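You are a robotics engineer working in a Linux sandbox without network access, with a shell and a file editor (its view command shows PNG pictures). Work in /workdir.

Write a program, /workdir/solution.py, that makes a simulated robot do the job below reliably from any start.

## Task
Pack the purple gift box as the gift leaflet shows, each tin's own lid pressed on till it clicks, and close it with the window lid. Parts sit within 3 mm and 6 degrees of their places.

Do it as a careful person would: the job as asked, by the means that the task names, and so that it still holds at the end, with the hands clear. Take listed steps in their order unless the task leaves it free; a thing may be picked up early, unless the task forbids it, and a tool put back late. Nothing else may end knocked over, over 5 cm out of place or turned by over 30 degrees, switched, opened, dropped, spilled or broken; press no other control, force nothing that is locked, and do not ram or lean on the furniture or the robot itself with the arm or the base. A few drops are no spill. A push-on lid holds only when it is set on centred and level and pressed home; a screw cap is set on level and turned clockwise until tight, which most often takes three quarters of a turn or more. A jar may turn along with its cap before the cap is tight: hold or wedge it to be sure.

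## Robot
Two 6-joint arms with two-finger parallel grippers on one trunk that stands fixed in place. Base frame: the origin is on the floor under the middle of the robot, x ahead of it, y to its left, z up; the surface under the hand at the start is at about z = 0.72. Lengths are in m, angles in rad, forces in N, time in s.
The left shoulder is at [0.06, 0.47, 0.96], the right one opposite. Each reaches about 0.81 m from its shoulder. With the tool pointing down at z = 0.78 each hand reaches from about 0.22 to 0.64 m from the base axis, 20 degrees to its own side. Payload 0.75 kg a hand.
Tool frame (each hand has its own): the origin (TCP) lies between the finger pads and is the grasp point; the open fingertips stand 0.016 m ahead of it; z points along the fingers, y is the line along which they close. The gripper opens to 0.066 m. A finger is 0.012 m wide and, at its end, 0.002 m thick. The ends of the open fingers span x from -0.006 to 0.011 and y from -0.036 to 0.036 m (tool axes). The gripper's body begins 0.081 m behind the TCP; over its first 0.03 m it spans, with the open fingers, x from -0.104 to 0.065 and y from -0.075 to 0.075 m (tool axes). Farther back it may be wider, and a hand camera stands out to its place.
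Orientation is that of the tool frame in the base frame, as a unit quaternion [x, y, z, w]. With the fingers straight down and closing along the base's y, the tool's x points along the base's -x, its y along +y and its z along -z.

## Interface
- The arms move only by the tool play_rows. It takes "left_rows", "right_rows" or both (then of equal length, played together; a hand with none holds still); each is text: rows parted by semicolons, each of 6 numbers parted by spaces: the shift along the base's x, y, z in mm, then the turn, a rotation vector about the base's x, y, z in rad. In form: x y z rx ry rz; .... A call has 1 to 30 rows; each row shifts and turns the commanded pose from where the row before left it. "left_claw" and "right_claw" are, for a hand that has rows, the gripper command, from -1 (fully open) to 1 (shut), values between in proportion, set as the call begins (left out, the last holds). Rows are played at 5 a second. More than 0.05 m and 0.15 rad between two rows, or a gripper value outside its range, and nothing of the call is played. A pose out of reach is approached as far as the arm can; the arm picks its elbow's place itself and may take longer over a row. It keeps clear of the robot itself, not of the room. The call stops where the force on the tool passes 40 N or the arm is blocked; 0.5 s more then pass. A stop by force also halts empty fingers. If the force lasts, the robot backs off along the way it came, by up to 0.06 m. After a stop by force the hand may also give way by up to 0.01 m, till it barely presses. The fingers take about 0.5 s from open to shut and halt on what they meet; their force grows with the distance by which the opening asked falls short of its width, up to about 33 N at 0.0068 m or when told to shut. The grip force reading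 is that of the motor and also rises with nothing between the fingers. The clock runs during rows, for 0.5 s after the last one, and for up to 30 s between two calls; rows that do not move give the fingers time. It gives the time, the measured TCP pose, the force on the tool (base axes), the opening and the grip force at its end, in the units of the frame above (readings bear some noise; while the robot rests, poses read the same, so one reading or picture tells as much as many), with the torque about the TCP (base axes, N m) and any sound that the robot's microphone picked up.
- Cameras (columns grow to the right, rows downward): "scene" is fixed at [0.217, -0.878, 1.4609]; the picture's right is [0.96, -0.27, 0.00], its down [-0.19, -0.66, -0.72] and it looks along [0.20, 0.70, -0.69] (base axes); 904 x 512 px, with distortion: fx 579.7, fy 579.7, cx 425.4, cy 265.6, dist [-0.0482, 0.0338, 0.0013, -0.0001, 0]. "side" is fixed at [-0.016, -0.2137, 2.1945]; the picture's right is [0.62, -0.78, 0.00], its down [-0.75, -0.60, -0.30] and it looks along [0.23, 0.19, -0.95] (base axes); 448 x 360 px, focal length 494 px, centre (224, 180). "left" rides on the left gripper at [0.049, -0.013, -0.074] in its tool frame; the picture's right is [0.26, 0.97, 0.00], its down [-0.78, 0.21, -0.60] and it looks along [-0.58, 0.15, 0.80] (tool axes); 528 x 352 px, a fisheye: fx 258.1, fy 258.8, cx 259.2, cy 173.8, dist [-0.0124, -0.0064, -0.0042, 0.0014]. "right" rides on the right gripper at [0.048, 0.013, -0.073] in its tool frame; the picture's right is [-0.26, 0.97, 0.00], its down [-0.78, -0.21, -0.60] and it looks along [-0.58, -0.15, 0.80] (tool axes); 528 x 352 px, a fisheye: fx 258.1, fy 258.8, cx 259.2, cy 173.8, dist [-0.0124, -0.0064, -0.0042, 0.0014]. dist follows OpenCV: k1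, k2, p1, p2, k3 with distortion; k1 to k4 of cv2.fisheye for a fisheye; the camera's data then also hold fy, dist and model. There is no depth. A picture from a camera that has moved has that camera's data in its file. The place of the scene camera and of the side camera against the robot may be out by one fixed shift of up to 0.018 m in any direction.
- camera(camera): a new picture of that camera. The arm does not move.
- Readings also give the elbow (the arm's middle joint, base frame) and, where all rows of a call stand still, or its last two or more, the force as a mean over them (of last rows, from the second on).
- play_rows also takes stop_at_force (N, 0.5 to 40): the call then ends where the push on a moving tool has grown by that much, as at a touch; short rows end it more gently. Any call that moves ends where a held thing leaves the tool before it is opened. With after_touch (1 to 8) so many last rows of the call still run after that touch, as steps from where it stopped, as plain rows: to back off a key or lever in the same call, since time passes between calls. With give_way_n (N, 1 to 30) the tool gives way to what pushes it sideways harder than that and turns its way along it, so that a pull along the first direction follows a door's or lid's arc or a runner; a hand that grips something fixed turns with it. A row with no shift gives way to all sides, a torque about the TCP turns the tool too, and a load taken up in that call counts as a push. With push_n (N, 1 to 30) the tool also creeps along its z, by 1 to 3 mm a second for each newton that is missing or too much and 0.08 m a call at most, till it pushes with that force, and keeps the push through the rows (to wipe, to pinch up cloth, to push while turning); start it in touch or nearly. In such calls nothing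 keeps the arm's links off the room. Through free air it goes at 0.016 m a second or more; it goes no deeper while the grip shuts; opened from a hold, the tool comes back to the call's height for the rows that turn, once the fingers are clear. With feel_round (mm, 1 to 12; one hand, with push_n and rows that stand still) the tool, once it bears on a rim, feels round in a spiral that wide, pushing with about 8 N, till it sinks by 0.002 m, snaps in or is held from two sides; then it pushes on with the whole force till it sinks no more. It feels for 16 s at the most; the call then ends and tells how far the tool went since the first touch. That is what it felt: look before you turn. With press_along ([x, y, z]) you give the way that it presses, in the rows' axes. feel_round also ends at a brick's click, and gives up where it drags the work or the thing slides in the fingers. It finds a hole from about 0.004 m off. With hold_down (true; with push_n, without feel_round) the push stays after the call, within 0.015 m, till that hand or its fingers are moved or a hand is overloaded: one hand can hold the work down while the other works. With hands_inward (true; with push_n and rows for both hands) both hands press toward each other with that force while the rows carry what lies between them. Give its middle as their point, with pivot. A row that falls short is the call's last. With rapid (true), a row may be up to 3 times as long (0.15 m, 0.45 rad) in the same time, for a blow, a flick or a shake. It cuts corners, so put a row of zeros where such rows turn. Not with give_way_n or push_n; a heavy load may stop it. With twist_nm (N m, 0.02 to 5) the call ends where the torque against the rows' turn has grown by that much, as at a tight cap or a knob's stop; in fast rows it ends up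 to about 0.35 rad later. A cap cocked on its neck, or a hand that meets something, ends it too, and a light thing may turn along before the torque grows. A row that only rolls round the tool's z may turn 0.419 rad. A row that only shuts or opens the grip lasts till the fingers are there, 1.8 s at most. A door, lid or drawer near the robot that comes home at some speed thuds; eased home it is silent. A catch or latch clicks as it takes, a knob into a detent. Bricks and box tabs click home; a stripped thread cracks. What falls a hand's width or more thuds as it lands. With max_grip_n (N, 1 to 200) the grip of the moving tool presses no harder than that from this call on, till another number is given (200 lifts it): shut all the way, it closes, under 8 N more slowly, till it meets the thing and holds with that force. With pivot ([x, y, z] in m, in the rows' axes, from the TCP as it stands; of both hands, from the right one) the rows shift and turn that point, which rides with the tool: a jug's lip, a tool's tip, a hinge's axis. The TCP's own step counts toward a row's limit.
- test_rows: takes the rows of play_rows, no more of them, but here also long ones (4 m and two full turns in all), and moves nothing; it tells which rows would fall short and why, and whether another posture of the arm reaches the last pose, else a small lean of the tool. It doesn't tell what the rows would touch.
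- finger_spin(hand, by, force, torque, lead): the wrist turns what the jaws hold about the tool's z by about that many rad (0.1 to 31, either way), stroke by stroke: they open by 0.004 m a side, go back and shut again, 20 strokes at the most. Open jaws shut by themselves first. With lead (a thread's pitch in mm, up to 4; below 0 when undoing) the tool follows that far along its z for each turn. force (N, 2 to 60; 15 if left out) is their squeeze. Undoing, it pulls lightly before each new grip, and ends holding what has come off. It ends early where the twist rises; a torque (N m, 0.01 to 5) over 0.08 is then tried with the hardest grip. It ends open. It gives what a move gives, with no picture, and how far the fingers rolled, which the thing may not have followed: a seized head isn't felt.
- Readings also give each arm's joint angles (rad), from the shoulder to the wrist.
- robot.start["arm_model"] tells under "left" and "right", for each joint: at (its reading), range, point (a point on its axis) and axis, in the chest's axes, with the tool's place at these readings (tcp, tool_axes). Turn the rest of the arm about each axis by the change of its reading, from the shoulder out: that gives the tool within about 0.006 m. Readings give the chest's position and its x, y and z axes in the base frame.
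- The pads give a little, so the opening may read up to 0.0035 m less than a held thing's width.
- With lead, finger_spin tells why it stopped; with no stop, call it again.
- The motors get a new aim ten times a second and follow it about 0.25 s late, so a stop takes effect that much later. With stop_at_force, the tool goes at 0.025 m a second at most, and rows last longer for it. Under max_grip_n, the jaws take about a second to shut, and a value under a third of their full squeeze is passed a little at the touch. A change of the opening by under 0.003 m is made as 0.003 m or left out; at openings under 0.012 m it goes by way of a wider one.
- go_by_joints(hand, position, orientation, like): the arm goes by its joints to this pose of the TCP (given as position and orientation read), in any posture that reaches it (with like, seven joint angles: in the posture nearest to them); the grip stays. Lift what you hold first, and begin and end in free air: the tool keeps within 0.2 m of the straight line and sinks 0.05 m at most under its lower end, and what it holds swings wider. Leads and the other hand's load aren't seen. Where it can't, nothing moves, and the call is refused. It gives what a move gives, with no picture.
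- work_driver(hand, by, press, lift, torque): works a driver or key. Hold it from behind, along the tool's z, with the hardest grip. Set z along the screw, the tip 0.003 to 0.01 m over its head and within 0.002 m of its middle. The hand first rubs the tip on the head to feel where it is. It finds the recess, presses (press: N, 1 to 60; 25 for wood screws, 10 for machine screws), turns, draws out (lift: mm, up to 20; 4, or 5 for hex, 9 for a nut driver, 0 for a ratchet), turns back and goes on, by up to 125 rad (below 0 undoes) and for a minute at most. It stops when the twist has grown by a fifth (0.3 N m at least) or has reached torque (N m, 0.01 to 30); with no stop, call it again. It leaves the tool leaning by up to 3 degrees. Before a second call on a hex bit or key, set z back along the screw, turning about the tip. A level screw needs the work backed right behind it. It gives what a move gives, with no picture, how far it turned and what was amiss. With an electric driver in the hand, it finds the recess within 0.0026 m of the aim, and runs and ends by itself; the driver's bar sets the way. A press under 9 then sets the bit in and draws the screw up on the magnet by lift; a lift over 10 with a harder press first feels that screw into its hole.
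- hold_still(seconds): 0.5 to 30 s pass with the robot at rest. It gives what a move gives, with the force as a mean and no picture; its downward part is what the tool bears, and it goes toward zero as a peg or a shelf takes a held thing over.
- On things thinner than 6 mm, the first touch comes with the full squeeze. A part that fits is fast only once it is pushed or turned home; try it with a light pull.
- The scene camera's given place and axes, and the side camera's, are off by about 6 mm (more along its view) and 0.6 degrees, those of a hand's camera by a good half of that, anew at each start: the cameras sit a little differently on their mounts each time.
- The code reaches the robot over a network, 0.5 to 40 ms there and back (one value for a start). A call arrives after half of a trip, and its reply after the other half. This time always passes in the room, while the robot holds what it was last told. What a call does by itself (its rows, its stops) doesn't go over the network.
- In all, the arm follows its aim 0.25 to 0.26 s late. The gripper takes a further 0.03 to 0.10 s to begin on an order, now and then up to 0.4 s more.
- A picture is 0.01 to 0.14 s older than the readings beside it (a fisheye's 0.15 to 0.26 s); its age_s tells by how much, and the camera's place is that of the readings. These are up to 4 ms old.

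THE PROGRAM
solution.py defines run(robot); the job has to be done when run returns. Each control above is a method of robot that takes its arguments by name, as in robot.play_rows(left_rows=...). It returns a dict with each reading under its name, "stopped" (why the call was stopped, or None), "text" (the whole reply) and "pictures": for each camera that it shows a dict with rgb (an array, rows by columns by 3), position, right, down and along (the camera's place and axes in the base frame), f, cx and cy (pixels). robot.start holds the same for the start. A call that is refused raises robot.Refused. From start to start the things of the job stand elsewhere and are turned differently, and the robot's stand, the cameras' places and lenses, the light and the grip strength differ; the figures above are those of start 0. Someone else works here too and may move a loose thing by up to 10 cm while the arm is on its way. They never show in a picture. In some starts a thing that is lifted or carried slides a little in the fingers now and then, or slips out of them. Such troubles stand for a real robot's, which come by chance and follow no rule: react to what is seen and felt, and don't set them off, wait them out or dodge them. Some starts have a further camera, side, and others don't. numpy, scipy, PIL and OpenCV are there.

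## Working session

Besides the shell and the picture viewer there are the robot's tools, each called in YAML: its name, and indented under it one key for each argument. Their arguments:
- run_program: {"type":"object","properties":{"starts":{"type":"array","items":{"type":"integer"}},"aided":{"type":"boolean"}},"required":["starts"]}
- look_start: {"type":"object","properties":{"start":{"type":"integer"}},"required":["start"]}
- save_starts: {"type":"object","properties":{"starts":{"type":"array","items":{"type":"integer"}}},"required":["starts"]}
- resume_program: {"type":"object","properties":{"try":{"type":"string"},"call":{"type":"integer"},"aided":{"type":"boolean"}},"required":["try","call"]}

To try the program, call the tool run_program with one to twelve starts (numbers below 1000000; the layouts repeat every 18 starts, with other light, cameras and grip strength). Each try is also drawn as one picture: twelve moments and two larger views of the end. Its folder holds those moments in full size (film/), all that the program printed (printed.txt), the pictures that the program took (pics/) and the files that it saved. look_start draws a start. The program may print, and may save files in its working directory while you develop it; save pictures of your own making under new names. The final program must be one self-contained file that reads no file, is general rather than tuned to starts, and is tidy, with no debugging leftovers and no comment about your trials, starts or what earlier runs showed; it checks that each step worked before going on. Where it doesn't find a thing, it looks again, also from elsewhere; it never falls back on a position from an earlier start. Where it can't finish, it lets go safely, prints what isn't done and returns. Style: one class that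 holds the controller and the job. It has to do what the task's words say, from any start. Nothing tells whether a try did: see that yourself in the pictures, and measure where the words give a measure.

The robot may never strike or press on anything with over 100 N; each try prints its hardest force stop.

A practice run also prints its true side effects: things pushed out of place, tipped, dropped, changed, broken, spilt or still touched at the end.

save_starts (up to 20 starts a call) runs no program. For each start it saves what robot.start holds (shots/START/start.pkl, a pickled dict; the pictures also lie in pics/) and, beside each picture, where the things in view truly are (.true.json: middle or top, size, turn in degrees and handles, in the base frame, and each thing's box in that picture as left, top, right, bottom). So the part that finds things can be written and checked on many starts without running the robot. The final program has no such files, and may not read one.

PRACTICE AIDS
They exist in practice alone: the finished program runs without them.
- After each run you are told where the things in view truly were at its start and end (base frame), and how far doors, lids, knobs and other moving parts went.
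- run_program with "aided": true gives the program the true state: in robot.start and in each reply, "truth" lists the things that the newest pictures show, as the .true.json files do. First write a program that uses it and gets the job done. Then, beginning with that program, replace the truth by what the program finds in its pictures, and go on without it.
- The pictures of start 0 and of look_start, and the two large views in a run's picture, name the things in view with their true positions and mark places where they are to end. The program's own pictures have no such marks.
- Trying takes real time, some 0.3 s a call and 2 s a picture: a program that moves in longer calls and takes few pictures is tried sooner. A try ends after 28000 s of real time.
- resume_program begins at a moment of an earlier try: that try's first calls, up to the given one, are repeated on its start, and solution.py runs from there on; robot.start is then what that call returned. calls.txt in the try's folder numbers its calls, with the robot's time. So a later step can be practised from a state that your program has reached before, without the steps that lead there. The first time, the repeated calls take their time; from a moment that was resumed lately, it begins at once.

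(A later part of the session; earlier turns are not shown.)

```bash
cd /workdir; cat tmp/ends.py; python3 tmp/ends.py 030
```

```text
import sys,glob,cv2,numpy as np
ims=[]
for d in sorted(glob.glob('/workdir/runs/%s_start*'%sys.argv[1])):
    f=sorted(glob.glob(d+'/pics/*.png'))[-1]; im=cv2.imread(f)[0:260,110:420]; im=cv2.resize(im,None,fx=1.35,fy=1.35,interpolation=cv2.INTER_CUBIC)
    cv2.putText(im,d.split('start')[-1],(5,22),0,0.7,(0,0,255),2); ims.append(im)
n=4 if len(ims)>9 else 3
while len(ims)%n: ims.append(0*ims[0])
cv2.imwrite('/workdir/tmp/a.png',np.vstack([np.hstack(ims[i:i+n]) for i in range(0,len(ims),n)]))
```

View /workdir/tmp/a.png

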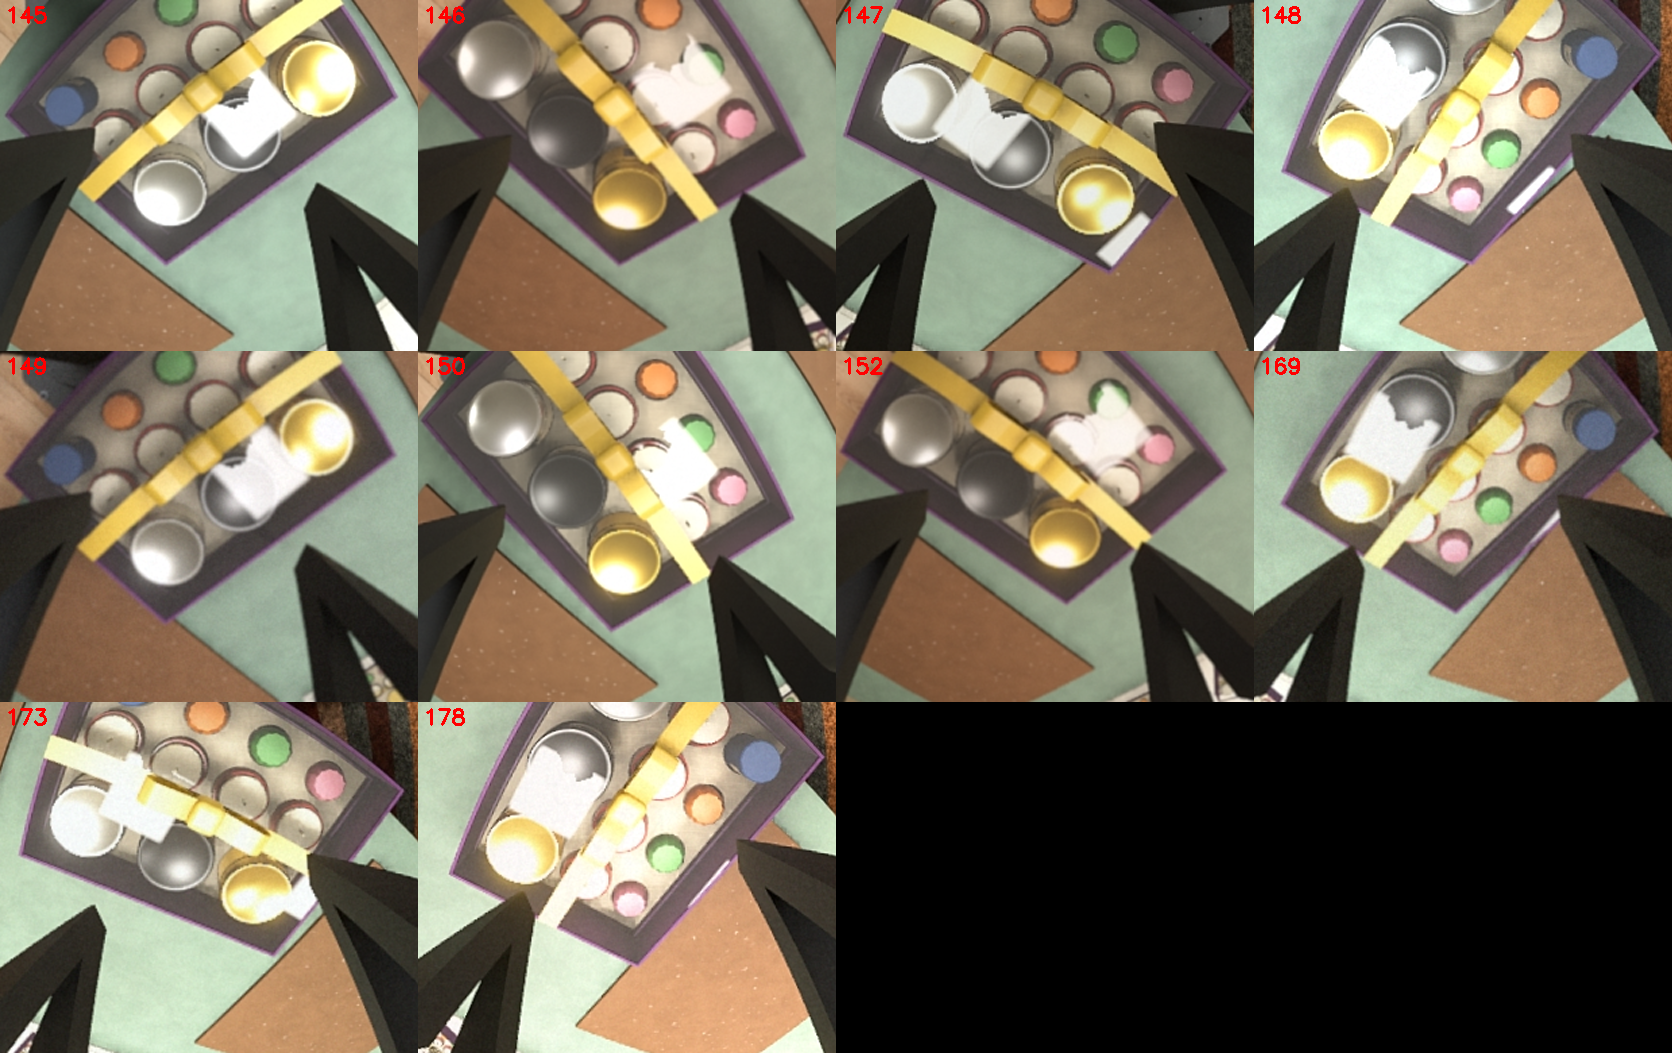

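run_program:
  starts: [162,171,172,174,175,176,159,161,9016,25207]

```text
start 162: the program ran to its end; ended at 1072 s after 675 calls; force stops 0; side effects: none; picture: runs/031_start162/film.png
truly, at the start (base frame, m): purple gift box middle [0.42, -0.05, 0.73], turned -90.0 degrees; gold gift candle middle [0.443, -0.395, 0.745], turned -90.0 degrees; black gift candle middle [0.319, -0.49, 0.739], turned -24.0 degrees; silver gift candle middle [0.548, -0.405, 0.745], turned 174.0 degrees; red tea light cup middle [0.244, 0.38, 0.734], turned 129.0 degrees; tea light refill middle [0.386, 0.367, 0.74], turned -26.0 degrees; red tea light cup middle [0.272, 0.281, 0.734], turned 0.0 degrees; tea light refill middle [0.359, 0.261, 0.74], turned 125.0 degrees; red tea light cup middle [0.316, 0.335, 0.734], turned -179.0 degrees; tea light refill middle [0.369, 0.161, 0.74], turned 92.0 degrees; red tea light cup middle [0.283, 0.139, 0.734], turned -111.0 degrees; tea light refill middle [0.369, 0.098, 0.737], turned 106.0 degrees; pink wax melt middle [0.441, -0.225, 0.735], turned 0.0 degrees; green wax melt middle [0.35, -0.199, 0.735], turned -180.0 degrees; orange wax melt middle [0.611, -0.232, 0.73], turned 97.0 degrees; blue match tube middle [0.271, -0.274, 0.747], turned -26.0 degrees
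truly, at the end (base frame, m): purple gift box middle [0.335, -0.032, 0.73], turned -102.0 degrees; gold gift candle middle [0.392, 0.025, 0.744], turned -54.0 degrees; black gift candle middle [0.378, -0.041, 0.744], turned 21.0 degrees; silver gift candle middle [0.364, -0.108, 0.744], turned -157.0 degrees; red tea light cup middle [0.307, -0.104, 0.733], turned 115.0 degrees; tea light refill middle [0.307, -0.104, 0.742], turned -131.0 degrees; red tea light cup middle [0.329, -0.005, 0.733], turned -50.0 degrees; tea light refill middle [0.319, -0.054, 0.742], turned 97.0 degrees; red tea light cup middle [0.318, -0.054, 0.733], turned -145.0 degrees; tea light refill middle [0.329, -0.005, 0.742], turned 78.0 degrees; red tea light cup middle [0.339, 0.045, 0.733], turned -110.0 degrees; tea light refill middle [0.338, 0.045, 0.742], turned 22.0 degrees; pink wax melt middle [0.296, 0.054, 0.734], turned -43.0 degrees; green wax melt middle [0.286, 0.004, 0.734], turned 161.0 degrees; orange wax melt middle [0.274, -0.046, 0.734], turned -52.0 degrees; blue match tube middle [0.263, -0.096, 0.746], turned -22.0 degrees
The box is packed and closed.

start 171: the program ran to its end; ended at 1078 s after 657 calls; force stops 0; side effects: none; picture: runs/031_start171/film.png
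truly, at the start (base frame, m): purple gift box middle [0.414, -0.091, 0.73], turned -6.0 degrees; gold gift candle middle [0.445, -0.498, 0.744], turned 111.0 degrees; black gift candle middle [0.359, -0.448, 0.745], turned -105.0 degrees; silver gift candle middle [0.58, -0.445, 0.745], turned -90.0 degrees; red tea light cup middle [0.294, 0.29, 0.734], turned -159.0 degrees; tea light refill middle [0.391, 0.302, 0.74], turned 0.0 degrees; red tea light cup middle [0.322, 0.231, 0.734], turned 0.0 degrees; tea light refill middle [0.391, 0.231, 0.74], turned 0.0 degrees; red tea light cup middle [0.315, 0.153, 0.734], turned -51.0 degrees; tea light refill middle [0.391, 0.16, 0.74], turned 0.0 degrees; red tea light cup middle [0.322, 0.089, 0.734], turned 0.0 degrees; tea light refill middle [0.435, 0.065, 0.74], turned -83.0 degrees; pink wax melt middle [0.451, -0.28, 0.735], turned -94.0 degrees; green wax melt middle [0.402, -0.275, 0.735], turned 0.0 degrees; orange wax melt middle [0.701, -0.401, 0.73], turned -6.0 degrees; blue match tube middle [0.352, -0.268, 0.747], turned -173.0 degrees
truly, at the end (base frame, m): purple gift box middle [0.363, -0.037, 0.73], turned -8.0 degrees; gold gift candle middle [0.301, 0.016, 0.744], turned 138.0 degrees; black gift candle middle [0.369, 0.007, 0.744], turned -77.0 degrees; silver gift candle middle [0.437, -0.003, 0.744], turned -65.0 degrees; red tea light cup middle [0.437, -0.059, 0.733], turned -38.0 degrees; tea light refill middle [0.437, -0.059, 0.742], turned 53.0 degrees; red tea light cup middle [0.386, -0.052, 0.733], turned -75.0 degrees; tea light refill middle [0.386, -0.052, 0.742], turned -68.0 degrees; red tea light cup middle [0.336, -0.045, 0.733], turned -62.0 degrees; tea light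 refill middle [0.336, -0.045, 0.742], turned -20.0 degrees; red tea light cup middle [0.286, -0.039, 0.733], turned 35.0 degrees; tea light refill middle [0.286, -0.039, 0.742], turned -48.0 degrees; pink wax melt middle [0.28, -0.083, 0.734], turned -34.0 degrees; green wax melt middle [0.33, -0.09, 0.734], turned 24.0 degrees; orange wax melt middle [0.38, -0.096, 0.734], turned 55.0 degrees; blue match tube middle [0.431, -0.103, 0.746], turned -165.0 degrees
The box is packed and closed.

start 172: the program ran to its end; ended at 1605 s after 1018 calls; force stops 1, the hardest at 40 N; side effects: none; picture: runs/031_start172/film.png
truly, at the start (base frame, m): purple gift box middle [0.438, -0.002, 0.73], turned -9.0 degrees; gold gift candle middle [0.493, -0.345, 0.745], turned -90.0 degrees; black gift candle middle [0.41, -0.402, 0.743], turned 174.0 degrees; silver gift candle middle [0.594, -0.403, 0.743], turned -151.0 degrees; red tea light cup middle [0.294, 0.419, 0.734], turned 116.0 degrees; tea light refill middle [0.391, 0.402, 0.74], turned 0.0 degrees; red tea light cup middle [0.298, 0.35, 0.734], turned -87.0 degrees; tea light refill middle [0.391, 0.331, 0.74], turned 0.0 degrees; red tea light cup middle [0.322, 0.26, 0.734], turned 0.0 degrees; tea light refill middle [0.391, 0.26, 0.74], turned 0.0 degrees; red tea light cup middle [0.29, 0.151, 0.732], turned -63.0 degrees; tea light refill middle [0.532, 0.152, 0.738], turned -15.0 degrees; pink wax melt middle [0.491, -0.175, 0.735], turned 0.0 degrees; green wax melt middle [0.436, -0.176, 0.735], turned -115.0 degrees; orange wax melt middle [0.68, -0.254, 0.73], turned -123.0 degrees; blue match tube middle [0.336, -0.376, 0.747], turned 177.0 degrees
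truly, at the end (base frame, m): purple gift box middle [0.36, -0.029, 0.73], turned 1.0 degrees; gold gift candle middle [0.291, 0.015, 0.744], turned -30.0 degrees; black gift candle middle [0.359, 0.014, 0.744], turned -125.0 degrees; silver gift candle middle [0.428, 0.015, 0.744], turned -149.0 degrees; red tea light cup middle [0.437, -0.041, 0.733], turned -36.0 degrees; tea light refill middle [0.437, -0.04, 0.742], turned 30.0 degrees; red tea light cup middle [0.385, -0.041, 0.733], turned 163.0 degrees; tea light refill middle [0.385, -0.041, 0.742], turned -30.0 degrees; red tea light cup middle [0.335, -0.041, 0.733], turned -18.0 degrees; tea light refill middle [0.285, -0.041, 0.742], turned 29.0 degrees; red tea light cup middle [0.284, -0.042, 0.733], turned -63.0 degrees; tea light refill middle [0.335, -0.04, 0.742], turned -1.0 degrees; pink wax melt middle [0.284, -0.086, 0.734], turned 55.0 degrees; green wax melt middle [0.336, -0.086, 0.734], turned -87.0 degrees; orange wax melt middle [0.386, -0.085, 0.734], turned -56.0 degrees; blue match tube middle [0.437, -0.085, 0.746], turned -153.0 degrees
Mishap: the refill isn't where it was
Mishap: the right arm stopped: stopped in row 12 (right hand): the held thing left the tool; the commanded pose is now the measured one
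Mishap: the left arm stopped: stopped in row 1 (left hand): the force on the tool passed its limit at 40 N (the readings are from after the stop); the commanded pose is now the measured one
Mishap: the black lid didn't click
Mishap: the black lid didn't click
Mishap: the black lid doesn't sit in its place
Mishap: the black lid didn't click
Mishap: the black lid didn't click
Mishap: the black lid didn't click
Mishap: the black lid didn't click
Stopped: the black lid didn't click. Not done: black lid, silver lid, window lid.

start 174: the program ran to its end; ended at 1169 s after 703 calls; force stops 0; side effects: none; picture: runs/031_start174/film.png
truly, at the start (base frame, m): purple gift box middle [0.52, 0.0, 0.73], turned -90.0 degrees; gold gift candle middle [0.508, -0.43, 0.739], turned 85.0 degrees; black gift candle middle [0.422, -0.444, 0.739], turned -82.0 degrees; silver gift candle middle [0.659, -0.334, 0.745], turned -129.0 degrees; red tea light cup middle [0.361, 0.422, 0.734], turned 121.0 degrees; tea light refill middle [0.453, 0.432, 0.74], turned 147.0 degrees; red tea light cup middle [0.357, 0.329, 0.734], turned 5.0 degrees; tea light refill middle [0.485, 0.346, 0.74], turned -83.0 degrees; red tea light cup middle [0.363, 0.259, 0.734], turned 5.0 degrees; tea light refill middle [0.431, 0.264, 0.74], turned 5.0 degrees; red tea light cup middle [0.388, 0.166, 0.734], turned -159.0 degrees; tea light refill middle [0.474, 0.16, 0.738], turned -117.0 degrees; pink wax melt middle [0.541, -0.175, 0.735], turned 0.0 degrees; green wax melt middle [0.439, -0.157, 0.735], turned 47.0 degrees; orange wax melt middle [0.59, -0.147, 0.735], turned 65.0 degrees; blue match tube middle [0.38, -0.364, 0.747], turned 28.0 degrees
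truly, at the end (base frame, m): purple gift box middle [0.37, 0.008, 0.73], turned -89.0 degrees; gold gift candle middle [0.412, 0.077, 0.744], turned 155.0 degrees; black gift candle middle [0.414, 0.009, 0.744], turned -49.0 degrees; silver gift candle middle [0.416, -0.06, 0.744], turned -117.0 degrees; red tea light cup middle [0.36, -0.069, 0.733], turned 131.0 degrees; tea light refill middle [0.36, -0.07, 0.742], turned 88.0 degrees; red tea light cup middle [0.359, -0.018, 0.733], turned -18.0 degrees; tea light refill middle [0.359, -0.019, 0.742], turned -124.0 degrees; red tea light cup middle [0.358, 0.033, 0.733], turned -9.0 degrees; tea light refill middle [0.358, 0.033, 0.742], turned -20.0 degrees; red tea light cup middle [0.356, 0.084, 0.733], turned -172.0 degrees; tea light refill middle [0.356, 0.084, 0.742], turned 169.0 degrees; pink wax melt middle [0.312, 0.083, 0.734], turned 9.0 degrees; green wax melt middle [0.314, 0.032, 0.734], turned 42.0 degrees; orange wax melt middle [0.315, -0.019, 0.734], turned 73.0 degrees; blue match tube middle [0.315, -0.07, 0.746], turned 60.0 degrees
Mishap: the gold tin isn't where it was
The box is packed and closed.

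start 175: the program ran to its end; ended at 1063 s after 670 calls; force stops 0; side effects: none; picture: runs/031_start175/film.png
truly, at the start (base frame, m): purple gift box middle [0.461, 0.012, 0.73], turned 30.0 degrees; gold gift candle middle [0.443, -0.345, 0.745], turned -90.0 degrees; black gift candle middle [0.383, -0.434, 0.739], turned -75.0 degrees; silver gift candle middle [0.554, -0.341, 0.745], turned -164.0 degrees; red tea light cup middle [0.27, 0.433, 0.734], turned -79.0 degrees; tea light refill middle [0.341, 0.402, 0.74], turned 0.0 degrees; red tea light cup middle [0.272, 0.331, 0.734], turned 0.0 degrees; tea light refill middle [0.341, 0.331, 0.74], turned 0.0 degrees; red tea light cup middle [0.272, 0.26, 0.734], turned 0.0 degrees; tea light refill middle [0.341, 0.26, 0.74], turned 0.0 degrees; red tea light cup middle [0.265, 0.165, 0.734], turned -155.0 degrees; tea light refill middle [0.341, 0.189, 0.74], turned 0.0 degrees; pink wax melt middle [0.441, -0.175, 0.735], turned 0.0 degrees; green wax melt middle [0.37, -0.174, 0.735], turned 150.0 degrees; orange wax melt middle [0.555, -0.165, 0.735], turned 87.0 degrees; blue match tube middle [0.292, -0.4, 0.744], turned 61.0 degrees
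truly, at the end (base frame, m): purple gift box middle [0.35, 0.013, 0.73], turned 31.0 degrees; gold gift candle middle [0.268, 0.015, 0.744], turned -121.0 degrees; black gift candle middle [0.327, 0.052, 0.744], turned -28.0 degrees; silver gift candle middle [0.387, 0.086, 0.744], turned -130.0 degrees; red tea light cup middle [0.421, 0.042, 0.733], turned 132.0 degrees; tea light refill middle [0.421, 0.042, 0.742], turned 77.0 degrees; red tea light cup middle [0.377, 0.015, 0.733], turned -29.0 degrees; tea light refill middle [0.377, 0.015, 0.742], turned -30.0 degrees; red tea light cup middle [0.334, -0.01, 0.733], turned -93.0 degrees; tea light refill middle [0.333, -0.01, 0.742], turned -19.0 degrees; red tea light cup middle [0.29, -0.037, 0.733], turned -164.0 degrees; tea light refill middle [0.291, -0.037, 0.742], turned -22.0 degrees; pink wax melt middle [0.312, -0.075, 0.734], turned 54.0 degrees; green wax melt middle [0.356, -0.049, 0.734], turned 178.0 degrees; orange wax melt middle [0.4, -0.023, 0.734], turned 147.0 degrees; blue match tube middle [0.444, 0.004, 0.746], turned -50.0 degrees
The box is packed and closed.

start 176: the program ran to its end; ended at 1015 s after 652 calls; force stops 0; side effects: none; picture: runs/031_start176/film.png
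truly, at the start (base frame, m): purple gift box middle [0.497, -0.039, 0.73], turned -178.0 degrees; gold gift candle middle [0.51, -0.447, 0.744], turned -138.0 degrees; black gift candle middle [0.426, -0.469, 0.739], turned -179.0 degrees; silver gift candle middle [0.63, -0.395, 0.745], turned -90.0 degrees; red tea light cup middle [0.37, 0.373, 0.734], turned 32.0 degrees; tea light refill middle [0.429, 0.343, 0.74], turned 3.0 degrees; red tea light cup middle [0.364, 0.269, 0.734], turned 3.0 degrees; tea light refill middle [0.433, 0.272, 0.74], turned 3.0 degrees; red tea light cup middle [0.368, 0.198, 0.734], turned 3.0 degrees; tea light refill middle [0.437, 0.201, 0.74], turned 3.0 degrees; red tea light cup middle [0.35, 0.134, 0.734], turned -78.0 degrees; tea light refill middle [0.449, 0.097, 0.739], turned 104.0 degrees; pink wax melt middle [0.541, -0.225, 0.735], turned 0.0 degrees; green wax melt middle [0.44, -0.212, 0.735], turned -171.0 degrees; orange wax melt middle [0.666, -0.17, 0.73], turned 160.0 degrees; blue match tube middle [0.378, -0.395, 0.747], turned -90.0 degrees
truly, at the end (base frame, m): purple gift box middle [0.403, -0.025, 0.73], turned -176.0 degrees; gold gift candle middle [0.474, -0.064, 0.744], turned -108.0 degrees; black gift candle middle [0.406, -0.069, 0.744], turned -153.0 degrees; silver gift candle middle [0.337, -0.073, 0.744], turned -55.0 degrees; red tea light cup middle [0.325, -0.017, 0.733], turned 0.0 degrees; tea light refill middle [0.325, -0.017, 0.742], turned -22.0 degrees; red tea light cup middle [0.377, -0.014, 0.733], turned -49.0 degrees; tea light refill middle [0.377, -0.014, 0.742], turned -19.0 degrees; red tea light cup middle [0.427, -0.01, 0.733], turned -6.0 degrees; tea light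 refill middle [0.427, -0.011, 0.742], turned -14.0 degrees; red tea light cup middle [0.478, -0.007, 0.733], turned -47.0 degrees; tea light refill middle [0.478, -0.007, 0.742], turned 100.0 degrees; pink wax melt middle [0.476, 0.037, 0.734], turned 57.0 degrees; green wax melt middle [0.424, 0.033, 0.734], turned -108.0 degrees; orange wax melt middle [0.374, 0.029, 0.734], turned -151.0 degrees; blue match tube middle [0.323, 0.026, 0.746], turned -41.0 degrees
The box is packed and closed.

start 159: the program ran to its end; ended at 1064 s after 663 calls; force stops 0; side effects: none; picture: runs/031_start159/film.png
truly, at the start (base frame, m): purple gift box middle [0.442, -0.105, 0.73], turned -174.0 degrees; gold gift candle middle [0.475, -0.49, 0.745], turned -151.0 degrees; black gift candle middle [0.351, -0.52, 0.739], turned 143.0 degrees; silver gift candle middle [0.563, -0.461, 0.745], turned -94.0 degrees; red tea light cup middle [0.288, 0.329, 0.733], turned 141.0 degrees; tea light refill middle [0.391, 0.302, 0.74], turned 0.0 degrees; red tea light cup middle [0.314, 0.252, 0.734], turned -165.0 degrees; tea light refill middle [0.454, 0.149, 0.74], turned -62.0 degrees; red tea light cup middle [0.282, 0.158, 0.732], turned -139.0 degrees; tea light refill middle [0.391, 0.16, 0.74], turned 0.0 degrees; red tea light cup middle [0.36, 0.072, 0.734], turned 42.0 degrees; tea light refill middle [0.461, 0.048, 0.737], turned 68.0 degrees; pink wax melt middle [0.443, -0.283, 0.735], turned 148.0 degrees; green wax melt middle [0.387, -0.245, 0.734], turned 167.0 degrees; orange wax melt middle [0.543, -0.306, 0.735], turned -41.0 degrees; blue match tube middle [0.328, -0.27, 0.747], turned -7.0 degrees
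truly, at the end (base frame, m): purple gift box middle [0.362, -0.051, 0.73], turned 175.0 degrees; gold gift candle middle [0.427, -0.1, 0.744], turned -118.0 degrees; black gift candle middle [0.359, -0.094, 0.744], turned -163.0 degrees; silver gift candle middle [0.29, -0.088, 0.744], turned -82.0 degrees; red tea light cup middle [0.287, -0.032, 0.733], turned -110.0 degrees; tea light refill middle [0.287, -0.032, 0.742], turned 9.0 degrees; red tea light cup middle [0.338, -0.036, 0.733], turned -150.0 degrees; tea light refill middle [0.388, -0.041, 0.742], turned -76.0 degrees; red tea light cup middle [0.388, -0.041, 0.733], turned 94.0 degrees; tea light refill middle [0.338, -0.036, 0.742], turned -12.0 degrees; red tea light cup middle [0.439, -0.045, 0.733], turned 17.0 degrees; tea light refill middle [0.439, -0.045, 0.742], turned 62.0 degrees; pink wax melt middle [0.443, -0.002, 0.734], turned 179.0 degrees; green wax melt middle [0.392, 0.003, 0.734], turned -133.0 degrees; orange wax melt middle [0.342, 0.007, 0.734], turned 5.0 degrees; blue match tube middle [0.291, 0.012, 0.746], turned 24.0 degrees
The box is packed and closed.

start 161: the program ran to its end; ended at 1043 s after 657 calls; force stops 0; side effects: none; picture: runs/031_start161/film.png
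truly, at the start (base frame, m): purple gift box middle [0.449, 0.003, 0.73], turned -87.0 degrees; gold gift candle middle [0.493, -0.345, 0.745], turned -90.0 degrees; black gift candle middle [0.4, -0.367, 0.745], turned -159.0 degrees; silver gift candle middle [0.608, -0.374, 0.745], turned 177.0 degrees; red tea light cup middle [0.299, 0.411, 0.734], turned -152.0 degrees; tea light refill middle [0.384, 0.396, 0.74], turned -1.0 degrees; red tea light cup middle [0.313, 0.326, 0.734], turned -1.0 degrees; tea light refill middle [0.382, 0.325, 0.74], turned -1.0 degrees; red tea light cup middle [0.312, 0.255, 0.734], turned -1.0 degrees; tea light refill middle [0.381, 0.254, 0.74], turned -1.0 degrees; red tea light cup middle [0.291, 0.159, 0.734], turned 82.0 degrees; tea light refill middle [0.457, 0.193, 0.74], turned 53.0 degrees; pink wax melt middle [0.464, -0.167, 0.735], turned -113.0 degrees; green wax melt middle [0.402, -0.175, 0.735], turned 0.0 degrees; orange wax melt middle [0.614, -0.22, 0.735], turned 174.0 degrees; blue match tube middle [0.328, -0.345, 0.747], turned -90.0 degrees
truly, at the end (base frame, m): purple gift box middle [0.335, 0.011, 0.73], turned -86.0 degrees; gold gift candle middle [0.374, 0.083, 0.744], turned -27.0 degrees; black gift candle middle [0.379, 0.015, 0.744], turned -129.0 degrees; silver gift candle middle [0.384, -0.054, 0.744], turned -151.0 degrees; red tea light cup middle [0.328, -0.066, 0.733], turned -112.0 degrees; tea light refill middle [0.327, -0.066, 0.742], turned -8.0 degrees; red tea light cup middle [0.324, -0.015, 0.733], turned -34.0 degrees; tea light refill middle [0.324, -0.014, 0.742], turned -33.0 degrees; red tea light cup middle [0.322, 0.036, 0.733], turned -15.0 degrees; tea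 light refill middle [0.321, 0.036, 0.742], turned -26.0 degrees; red tea light cup middle [0.317, 0.087, 0.733], turned 73.0 degrees; tea light refill middle [0.317, 0.088, 0.742], turned 42.0 degrees; pink wax melt middle [0.272, 0.083, 0.734], turned -146.0 degrees; green wax melt middle [0.277, 0.032, 0.734], turned -25.0 degrees; orange wax melt middle [0.281, -0.019, 0.734], turned 157.0 degrees; blue match tube middle [0.285, -0.07, 0.746], turned -93.0 degrees
The box is packed and closed.

start 9016: the program ran to its end; ended at 1228 s after 763 calls; force stops 0; side effects: none; picture: runs/031_start9016/film.png
truly, at the start (base frame, m): purple gift box middle [0.597, -0.106, 0.73], turned 164.0 degrees; gold gift candle middle [0.572, -0.461, 0.745], turned 172.0 degrees; black gift candle middle [0.488, -0.484, 0.745], turned 98.0 degrees; silver gift candle middle [0.676, -0.459, 0.745], turned -93.0 degrees; red tea light cup middle [0.422, 0.302, 0.734], turned 0.0 degrees; tea light refill middle [0.491, 0.302, 0.74], turned 0.0 degrees; red tea light cup middle [0.39, 0.226, 0.733], turned 68.0 degrees; tea light refill middle [0.491, 0.231, 0.74], turned 0.0 degrees; red tea light cup middle [0.422, 0.16, 0.734], turned 0.0 degrees; tea light refill middle [0.491, 0.16, 0.74], turned 0.0 degrees; red tea light cup middle [0.422, 0.089, 0.734], turned 0.0 degrees; tea light refill middle [0.491, 0.089, 0.74], turned 0.0 degrees; pink wax melt middle [0.568, -0.266, 0.735], turned -13.0 degrees; green wax melt middle [0.508, -0.279, 0.735], turned -3.0 degrees; orange wax melt middle [0.706, -0.274, 0.735], turned -88.0 degrees; blue match tube middle [0.443, -0.316, 0.747], turned 121.0 degrees
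truly, at the end (base frame, m): purple gift box middle [0.449, -0.033, 0.73], turned 178.0 degrees; gold gift candle middle [0.517, -0.08, 0.744], turned -167.0 degrees; black gift candle middle [0.449, -0.077, 0.744], turned 117.0 degrees; silver gift candle middle [0.38, -0.074, 0.744], turned -61.0 degrees; red tea light cup middle [0.374, -0.019, 0.733], turned -19.0 degrees; tea light refill middle [0.374, -0.019, 0.742], turned -34.0 degrees; red tea light cup middle [0.425, -0.02, 0.733], turned -78.0 degrees; tea light refill middle [0.425, -0.02, 0.742], turned -25.0 degrees; red tea light cup middle [0.476, -0.022, 0.733], turned -41.0 degrees; tea light refill middle [0.476, -0.022, 0.742], turned -17.0 degrees; red tea light cup middle [0.526, -0.023, 0.733], turned -9.0 degrees; tea light refill middle [0.526, -0.023, 0.742], turned -30.0 degrees; pink wax melt middle [0.528, 0.021, 0.734], turned 53.0 degrees; green wax melt middle [0.476, 0.022, 0.734], turned 46.0 degrees; orange wax melt middle [0.425, 0.025, 0.734], turned -30.0 degrees; blue match tube middle [0.374, 0.026, 0.746], turned 158.0 degrees
The box is packed and closed.

start 25207: the program ran to its end; ended at 1461 s after 883 calls; force stops 0; side effects: none; picture: runs/031_start25207/film.png
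truly, at the start (base frame, m): purple gift box middle [0.585, -0.101, 0.73], turned -173.0 degrees; gold gift candle middle [0.569, -0.534, 0.739], turned 110.0 degrees; black gift candle middle [0.516, -0.431, 0.745], turned -91.0 degrees; silver gift candle middle [0.706, -0.468, 0.745], turned -103.0 degrees; red tea light cup middle [0.398, 0.319, 0.734], turned -70.0 degrees; tea light refill middle [0.477, 0.308, 0.74], turned 3.0 degrees; red tea light cup middle [0.412, 0.233, 0.734], turned 3.0 degrees; tea light refill middle [0.48, 0.25, 0.74], turned 32.0 degrees; red tea light cup middle [0.416, 0.162, 0.734], turned 3.0 degrees; tea light refill middle [0.485, 0.166, 0.74], turned 3.0 degrees; red tea light cup middle [0.409, 0.056, 0.733], turned 19.0 degrees; tea light refill middle [0.489, 0.095, 0.74], turned 3.0 degrees; pink wax melt middle [0.605, -0.264, 0.735], turned -1.0 degrees; green wax melt middle [0.549, -0.252, 0.735], turned 180.0 degrees; orange wax melt middle [0.718, -0.247, 0.735], turned -17.0 degrees; blue match tube middle [0.447, -0.374, 0.747], turned -22.0 degrees
truly, at the end (base frame, m): purple gift box middle [0.457, -0.074, 0.73], turned 162.0 degrees; gold gift candle middle [0.51, -0.137, 0.744], turned 146.0 degrees; black gift candle middle [0.444, -0.116, 0.744], turned -72.0 degrees; silver gift candle middle [0.378, -0.096, 0.744], turned -97.0 degrees; red tea light cup middle [0.388, -0.04, 0.733], turned -140.0 degrees; tea light refill middle [0.388, -0.04, 0.742], turned -36.0 degrees; red tea light cup middle [0.437, -0.055, 0.733], turned 37.0 degrees; tea light refill middle [0.437, -0.055, 0.742], turned -31.0 degrees; red tea light cup middle [0.485, -0.07, 0.733], turned -40.0 degrees; tea light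 refill middle [0.484, -0.069, 0.742], turned 51.0 degrees; red tea light cup middle [0.533, -0.086, 0.733], turned 28.0 degrees; tea light refill middle [0.533, -0.086, 0.742], turned -34.0 degrees; pink wax melt middle [0.547, -0.044, 0.734], turned 17.0 degrees; green wax melt middle [0.497, -0.029, 0.734], turned -163.0 degrees; orange wax melt middle [0.449, -0.013, 0.734], turned 62.0 degrees; blue match tube middle [0.401, 0.002, 0.746], turned 13.0 degrees
Mishap: the red cup can't be brought to its place in this grasp
The box is packed and closed.
```

```bash
cd /workdir && ls runs | tail -25 && python3 tmp/ends.py 031 && cmp solution.py bak/solution_030.py && echo same; wc -l solution.py src/*.py
```

```text
027_start158
028_start142
029_start142
029_start151
029_start160
030_start145
030_start146
030_start147
030_start148
030_start149
030_start150
030_start152
030_start169
030_start173
030_start178
031_start159
031_start161
031_start162
031_start171
031_start172
031_start174
031_start175
031_start176
031_start25207
031_start9016
same
  2159 solution.py
   308 src/a_head.py
   279 src/b_arm.py
   322 src/c_box.py
   166 src/d_survey.py
   168 src/e_parts.py
   116 src/e_strays.py
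   262 src/f_plan.py
   247 src/g_handle.py
   176 src/h_cover.py
   151 src/i_job.py
    29 src/x1.py
    36 src/x2.py
    37 src/x3.py
    32 src/x4.py
    65 src/x5.py
   117 src/x6.py
    19 src/x7.py
    18 src/x8.py
    13 src/x9.py
    32 src/xd.py
    16 src/xs.py
     1 src/xx.py
    46 src/z_dev.py
  4815 total
```

```bash
cd /workdir && cat runs/031_start172/printed.txt | tail -40; wc -l runs/031_start172/calls.txt; ls runs/031_start172 runs/031_start172/pics | head -80
```

```text
Mishap: the refill isn't where it was
Mishap: the right arm stopped: stopped in row 12 (right hand): the held thing left the tool; the commanded pose is now the measured one
Mishap: the left arm stopped: stopped in row 1 (left hand): the force on the tool passed its limit at 40 N (the readings are from after the stop); the commanded pose is now the measured one
Mishap: the black lid didn't click
Mishap: the black lid didn't click
Mishap: the black lid doesn't sit in its place
Mishap: the black lid didn't click
Mishap: the black lid didn't click
Mishap: the black lid didn't click
Mishap: the black lid didn't click
Stopped: the black lid didn't click. Not done: black lid, silver lid, window lid.
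1018 runs/031_start172/calls.txt
runs/031_start172:
calls.txt
film
film.png
pics
printed.txt
solution.py

runs/031_start172/pics:
000_left.json
000_left.png
000_right.json
000_right.png
000_scene.json
000_scene.png
000_side.json
000_side.png
002_left.json
002_left.png
004_right.json
004_right.png
005_scene.json
005_scene.png
008_right.json
008_right.png
009_right.json
009_right.png
012_right.json
012_right.png
015_right.json
015_right.png
017_right.json
017_right.png
020_right.json
020_right.png
023_right.json
023_right.png
025_right.json
025_right.png
028_right.json
028_right.png
030_right.json
030_right.png
033_right.json
033_right.png
036_right.json
036_right.png
038_right.json
038_right.png
040_right.json
040_right.png
043_right.json
043_right.png
045_right.json
045_right.png
048_right.json
048_right.png
050_right.json
050_right.png
052_right.json
052_right.png
055_right.json
055_right.png
057_right.json
057_right.png
060_right.json
060_right.png
062_right.json
062_right.png
067_left.json
067_left.png
068_left.json
068_left.png
071_left.json
071_left.png
073_left.json
073_left.png
076_left.json
076_left.png
078_left.json
```

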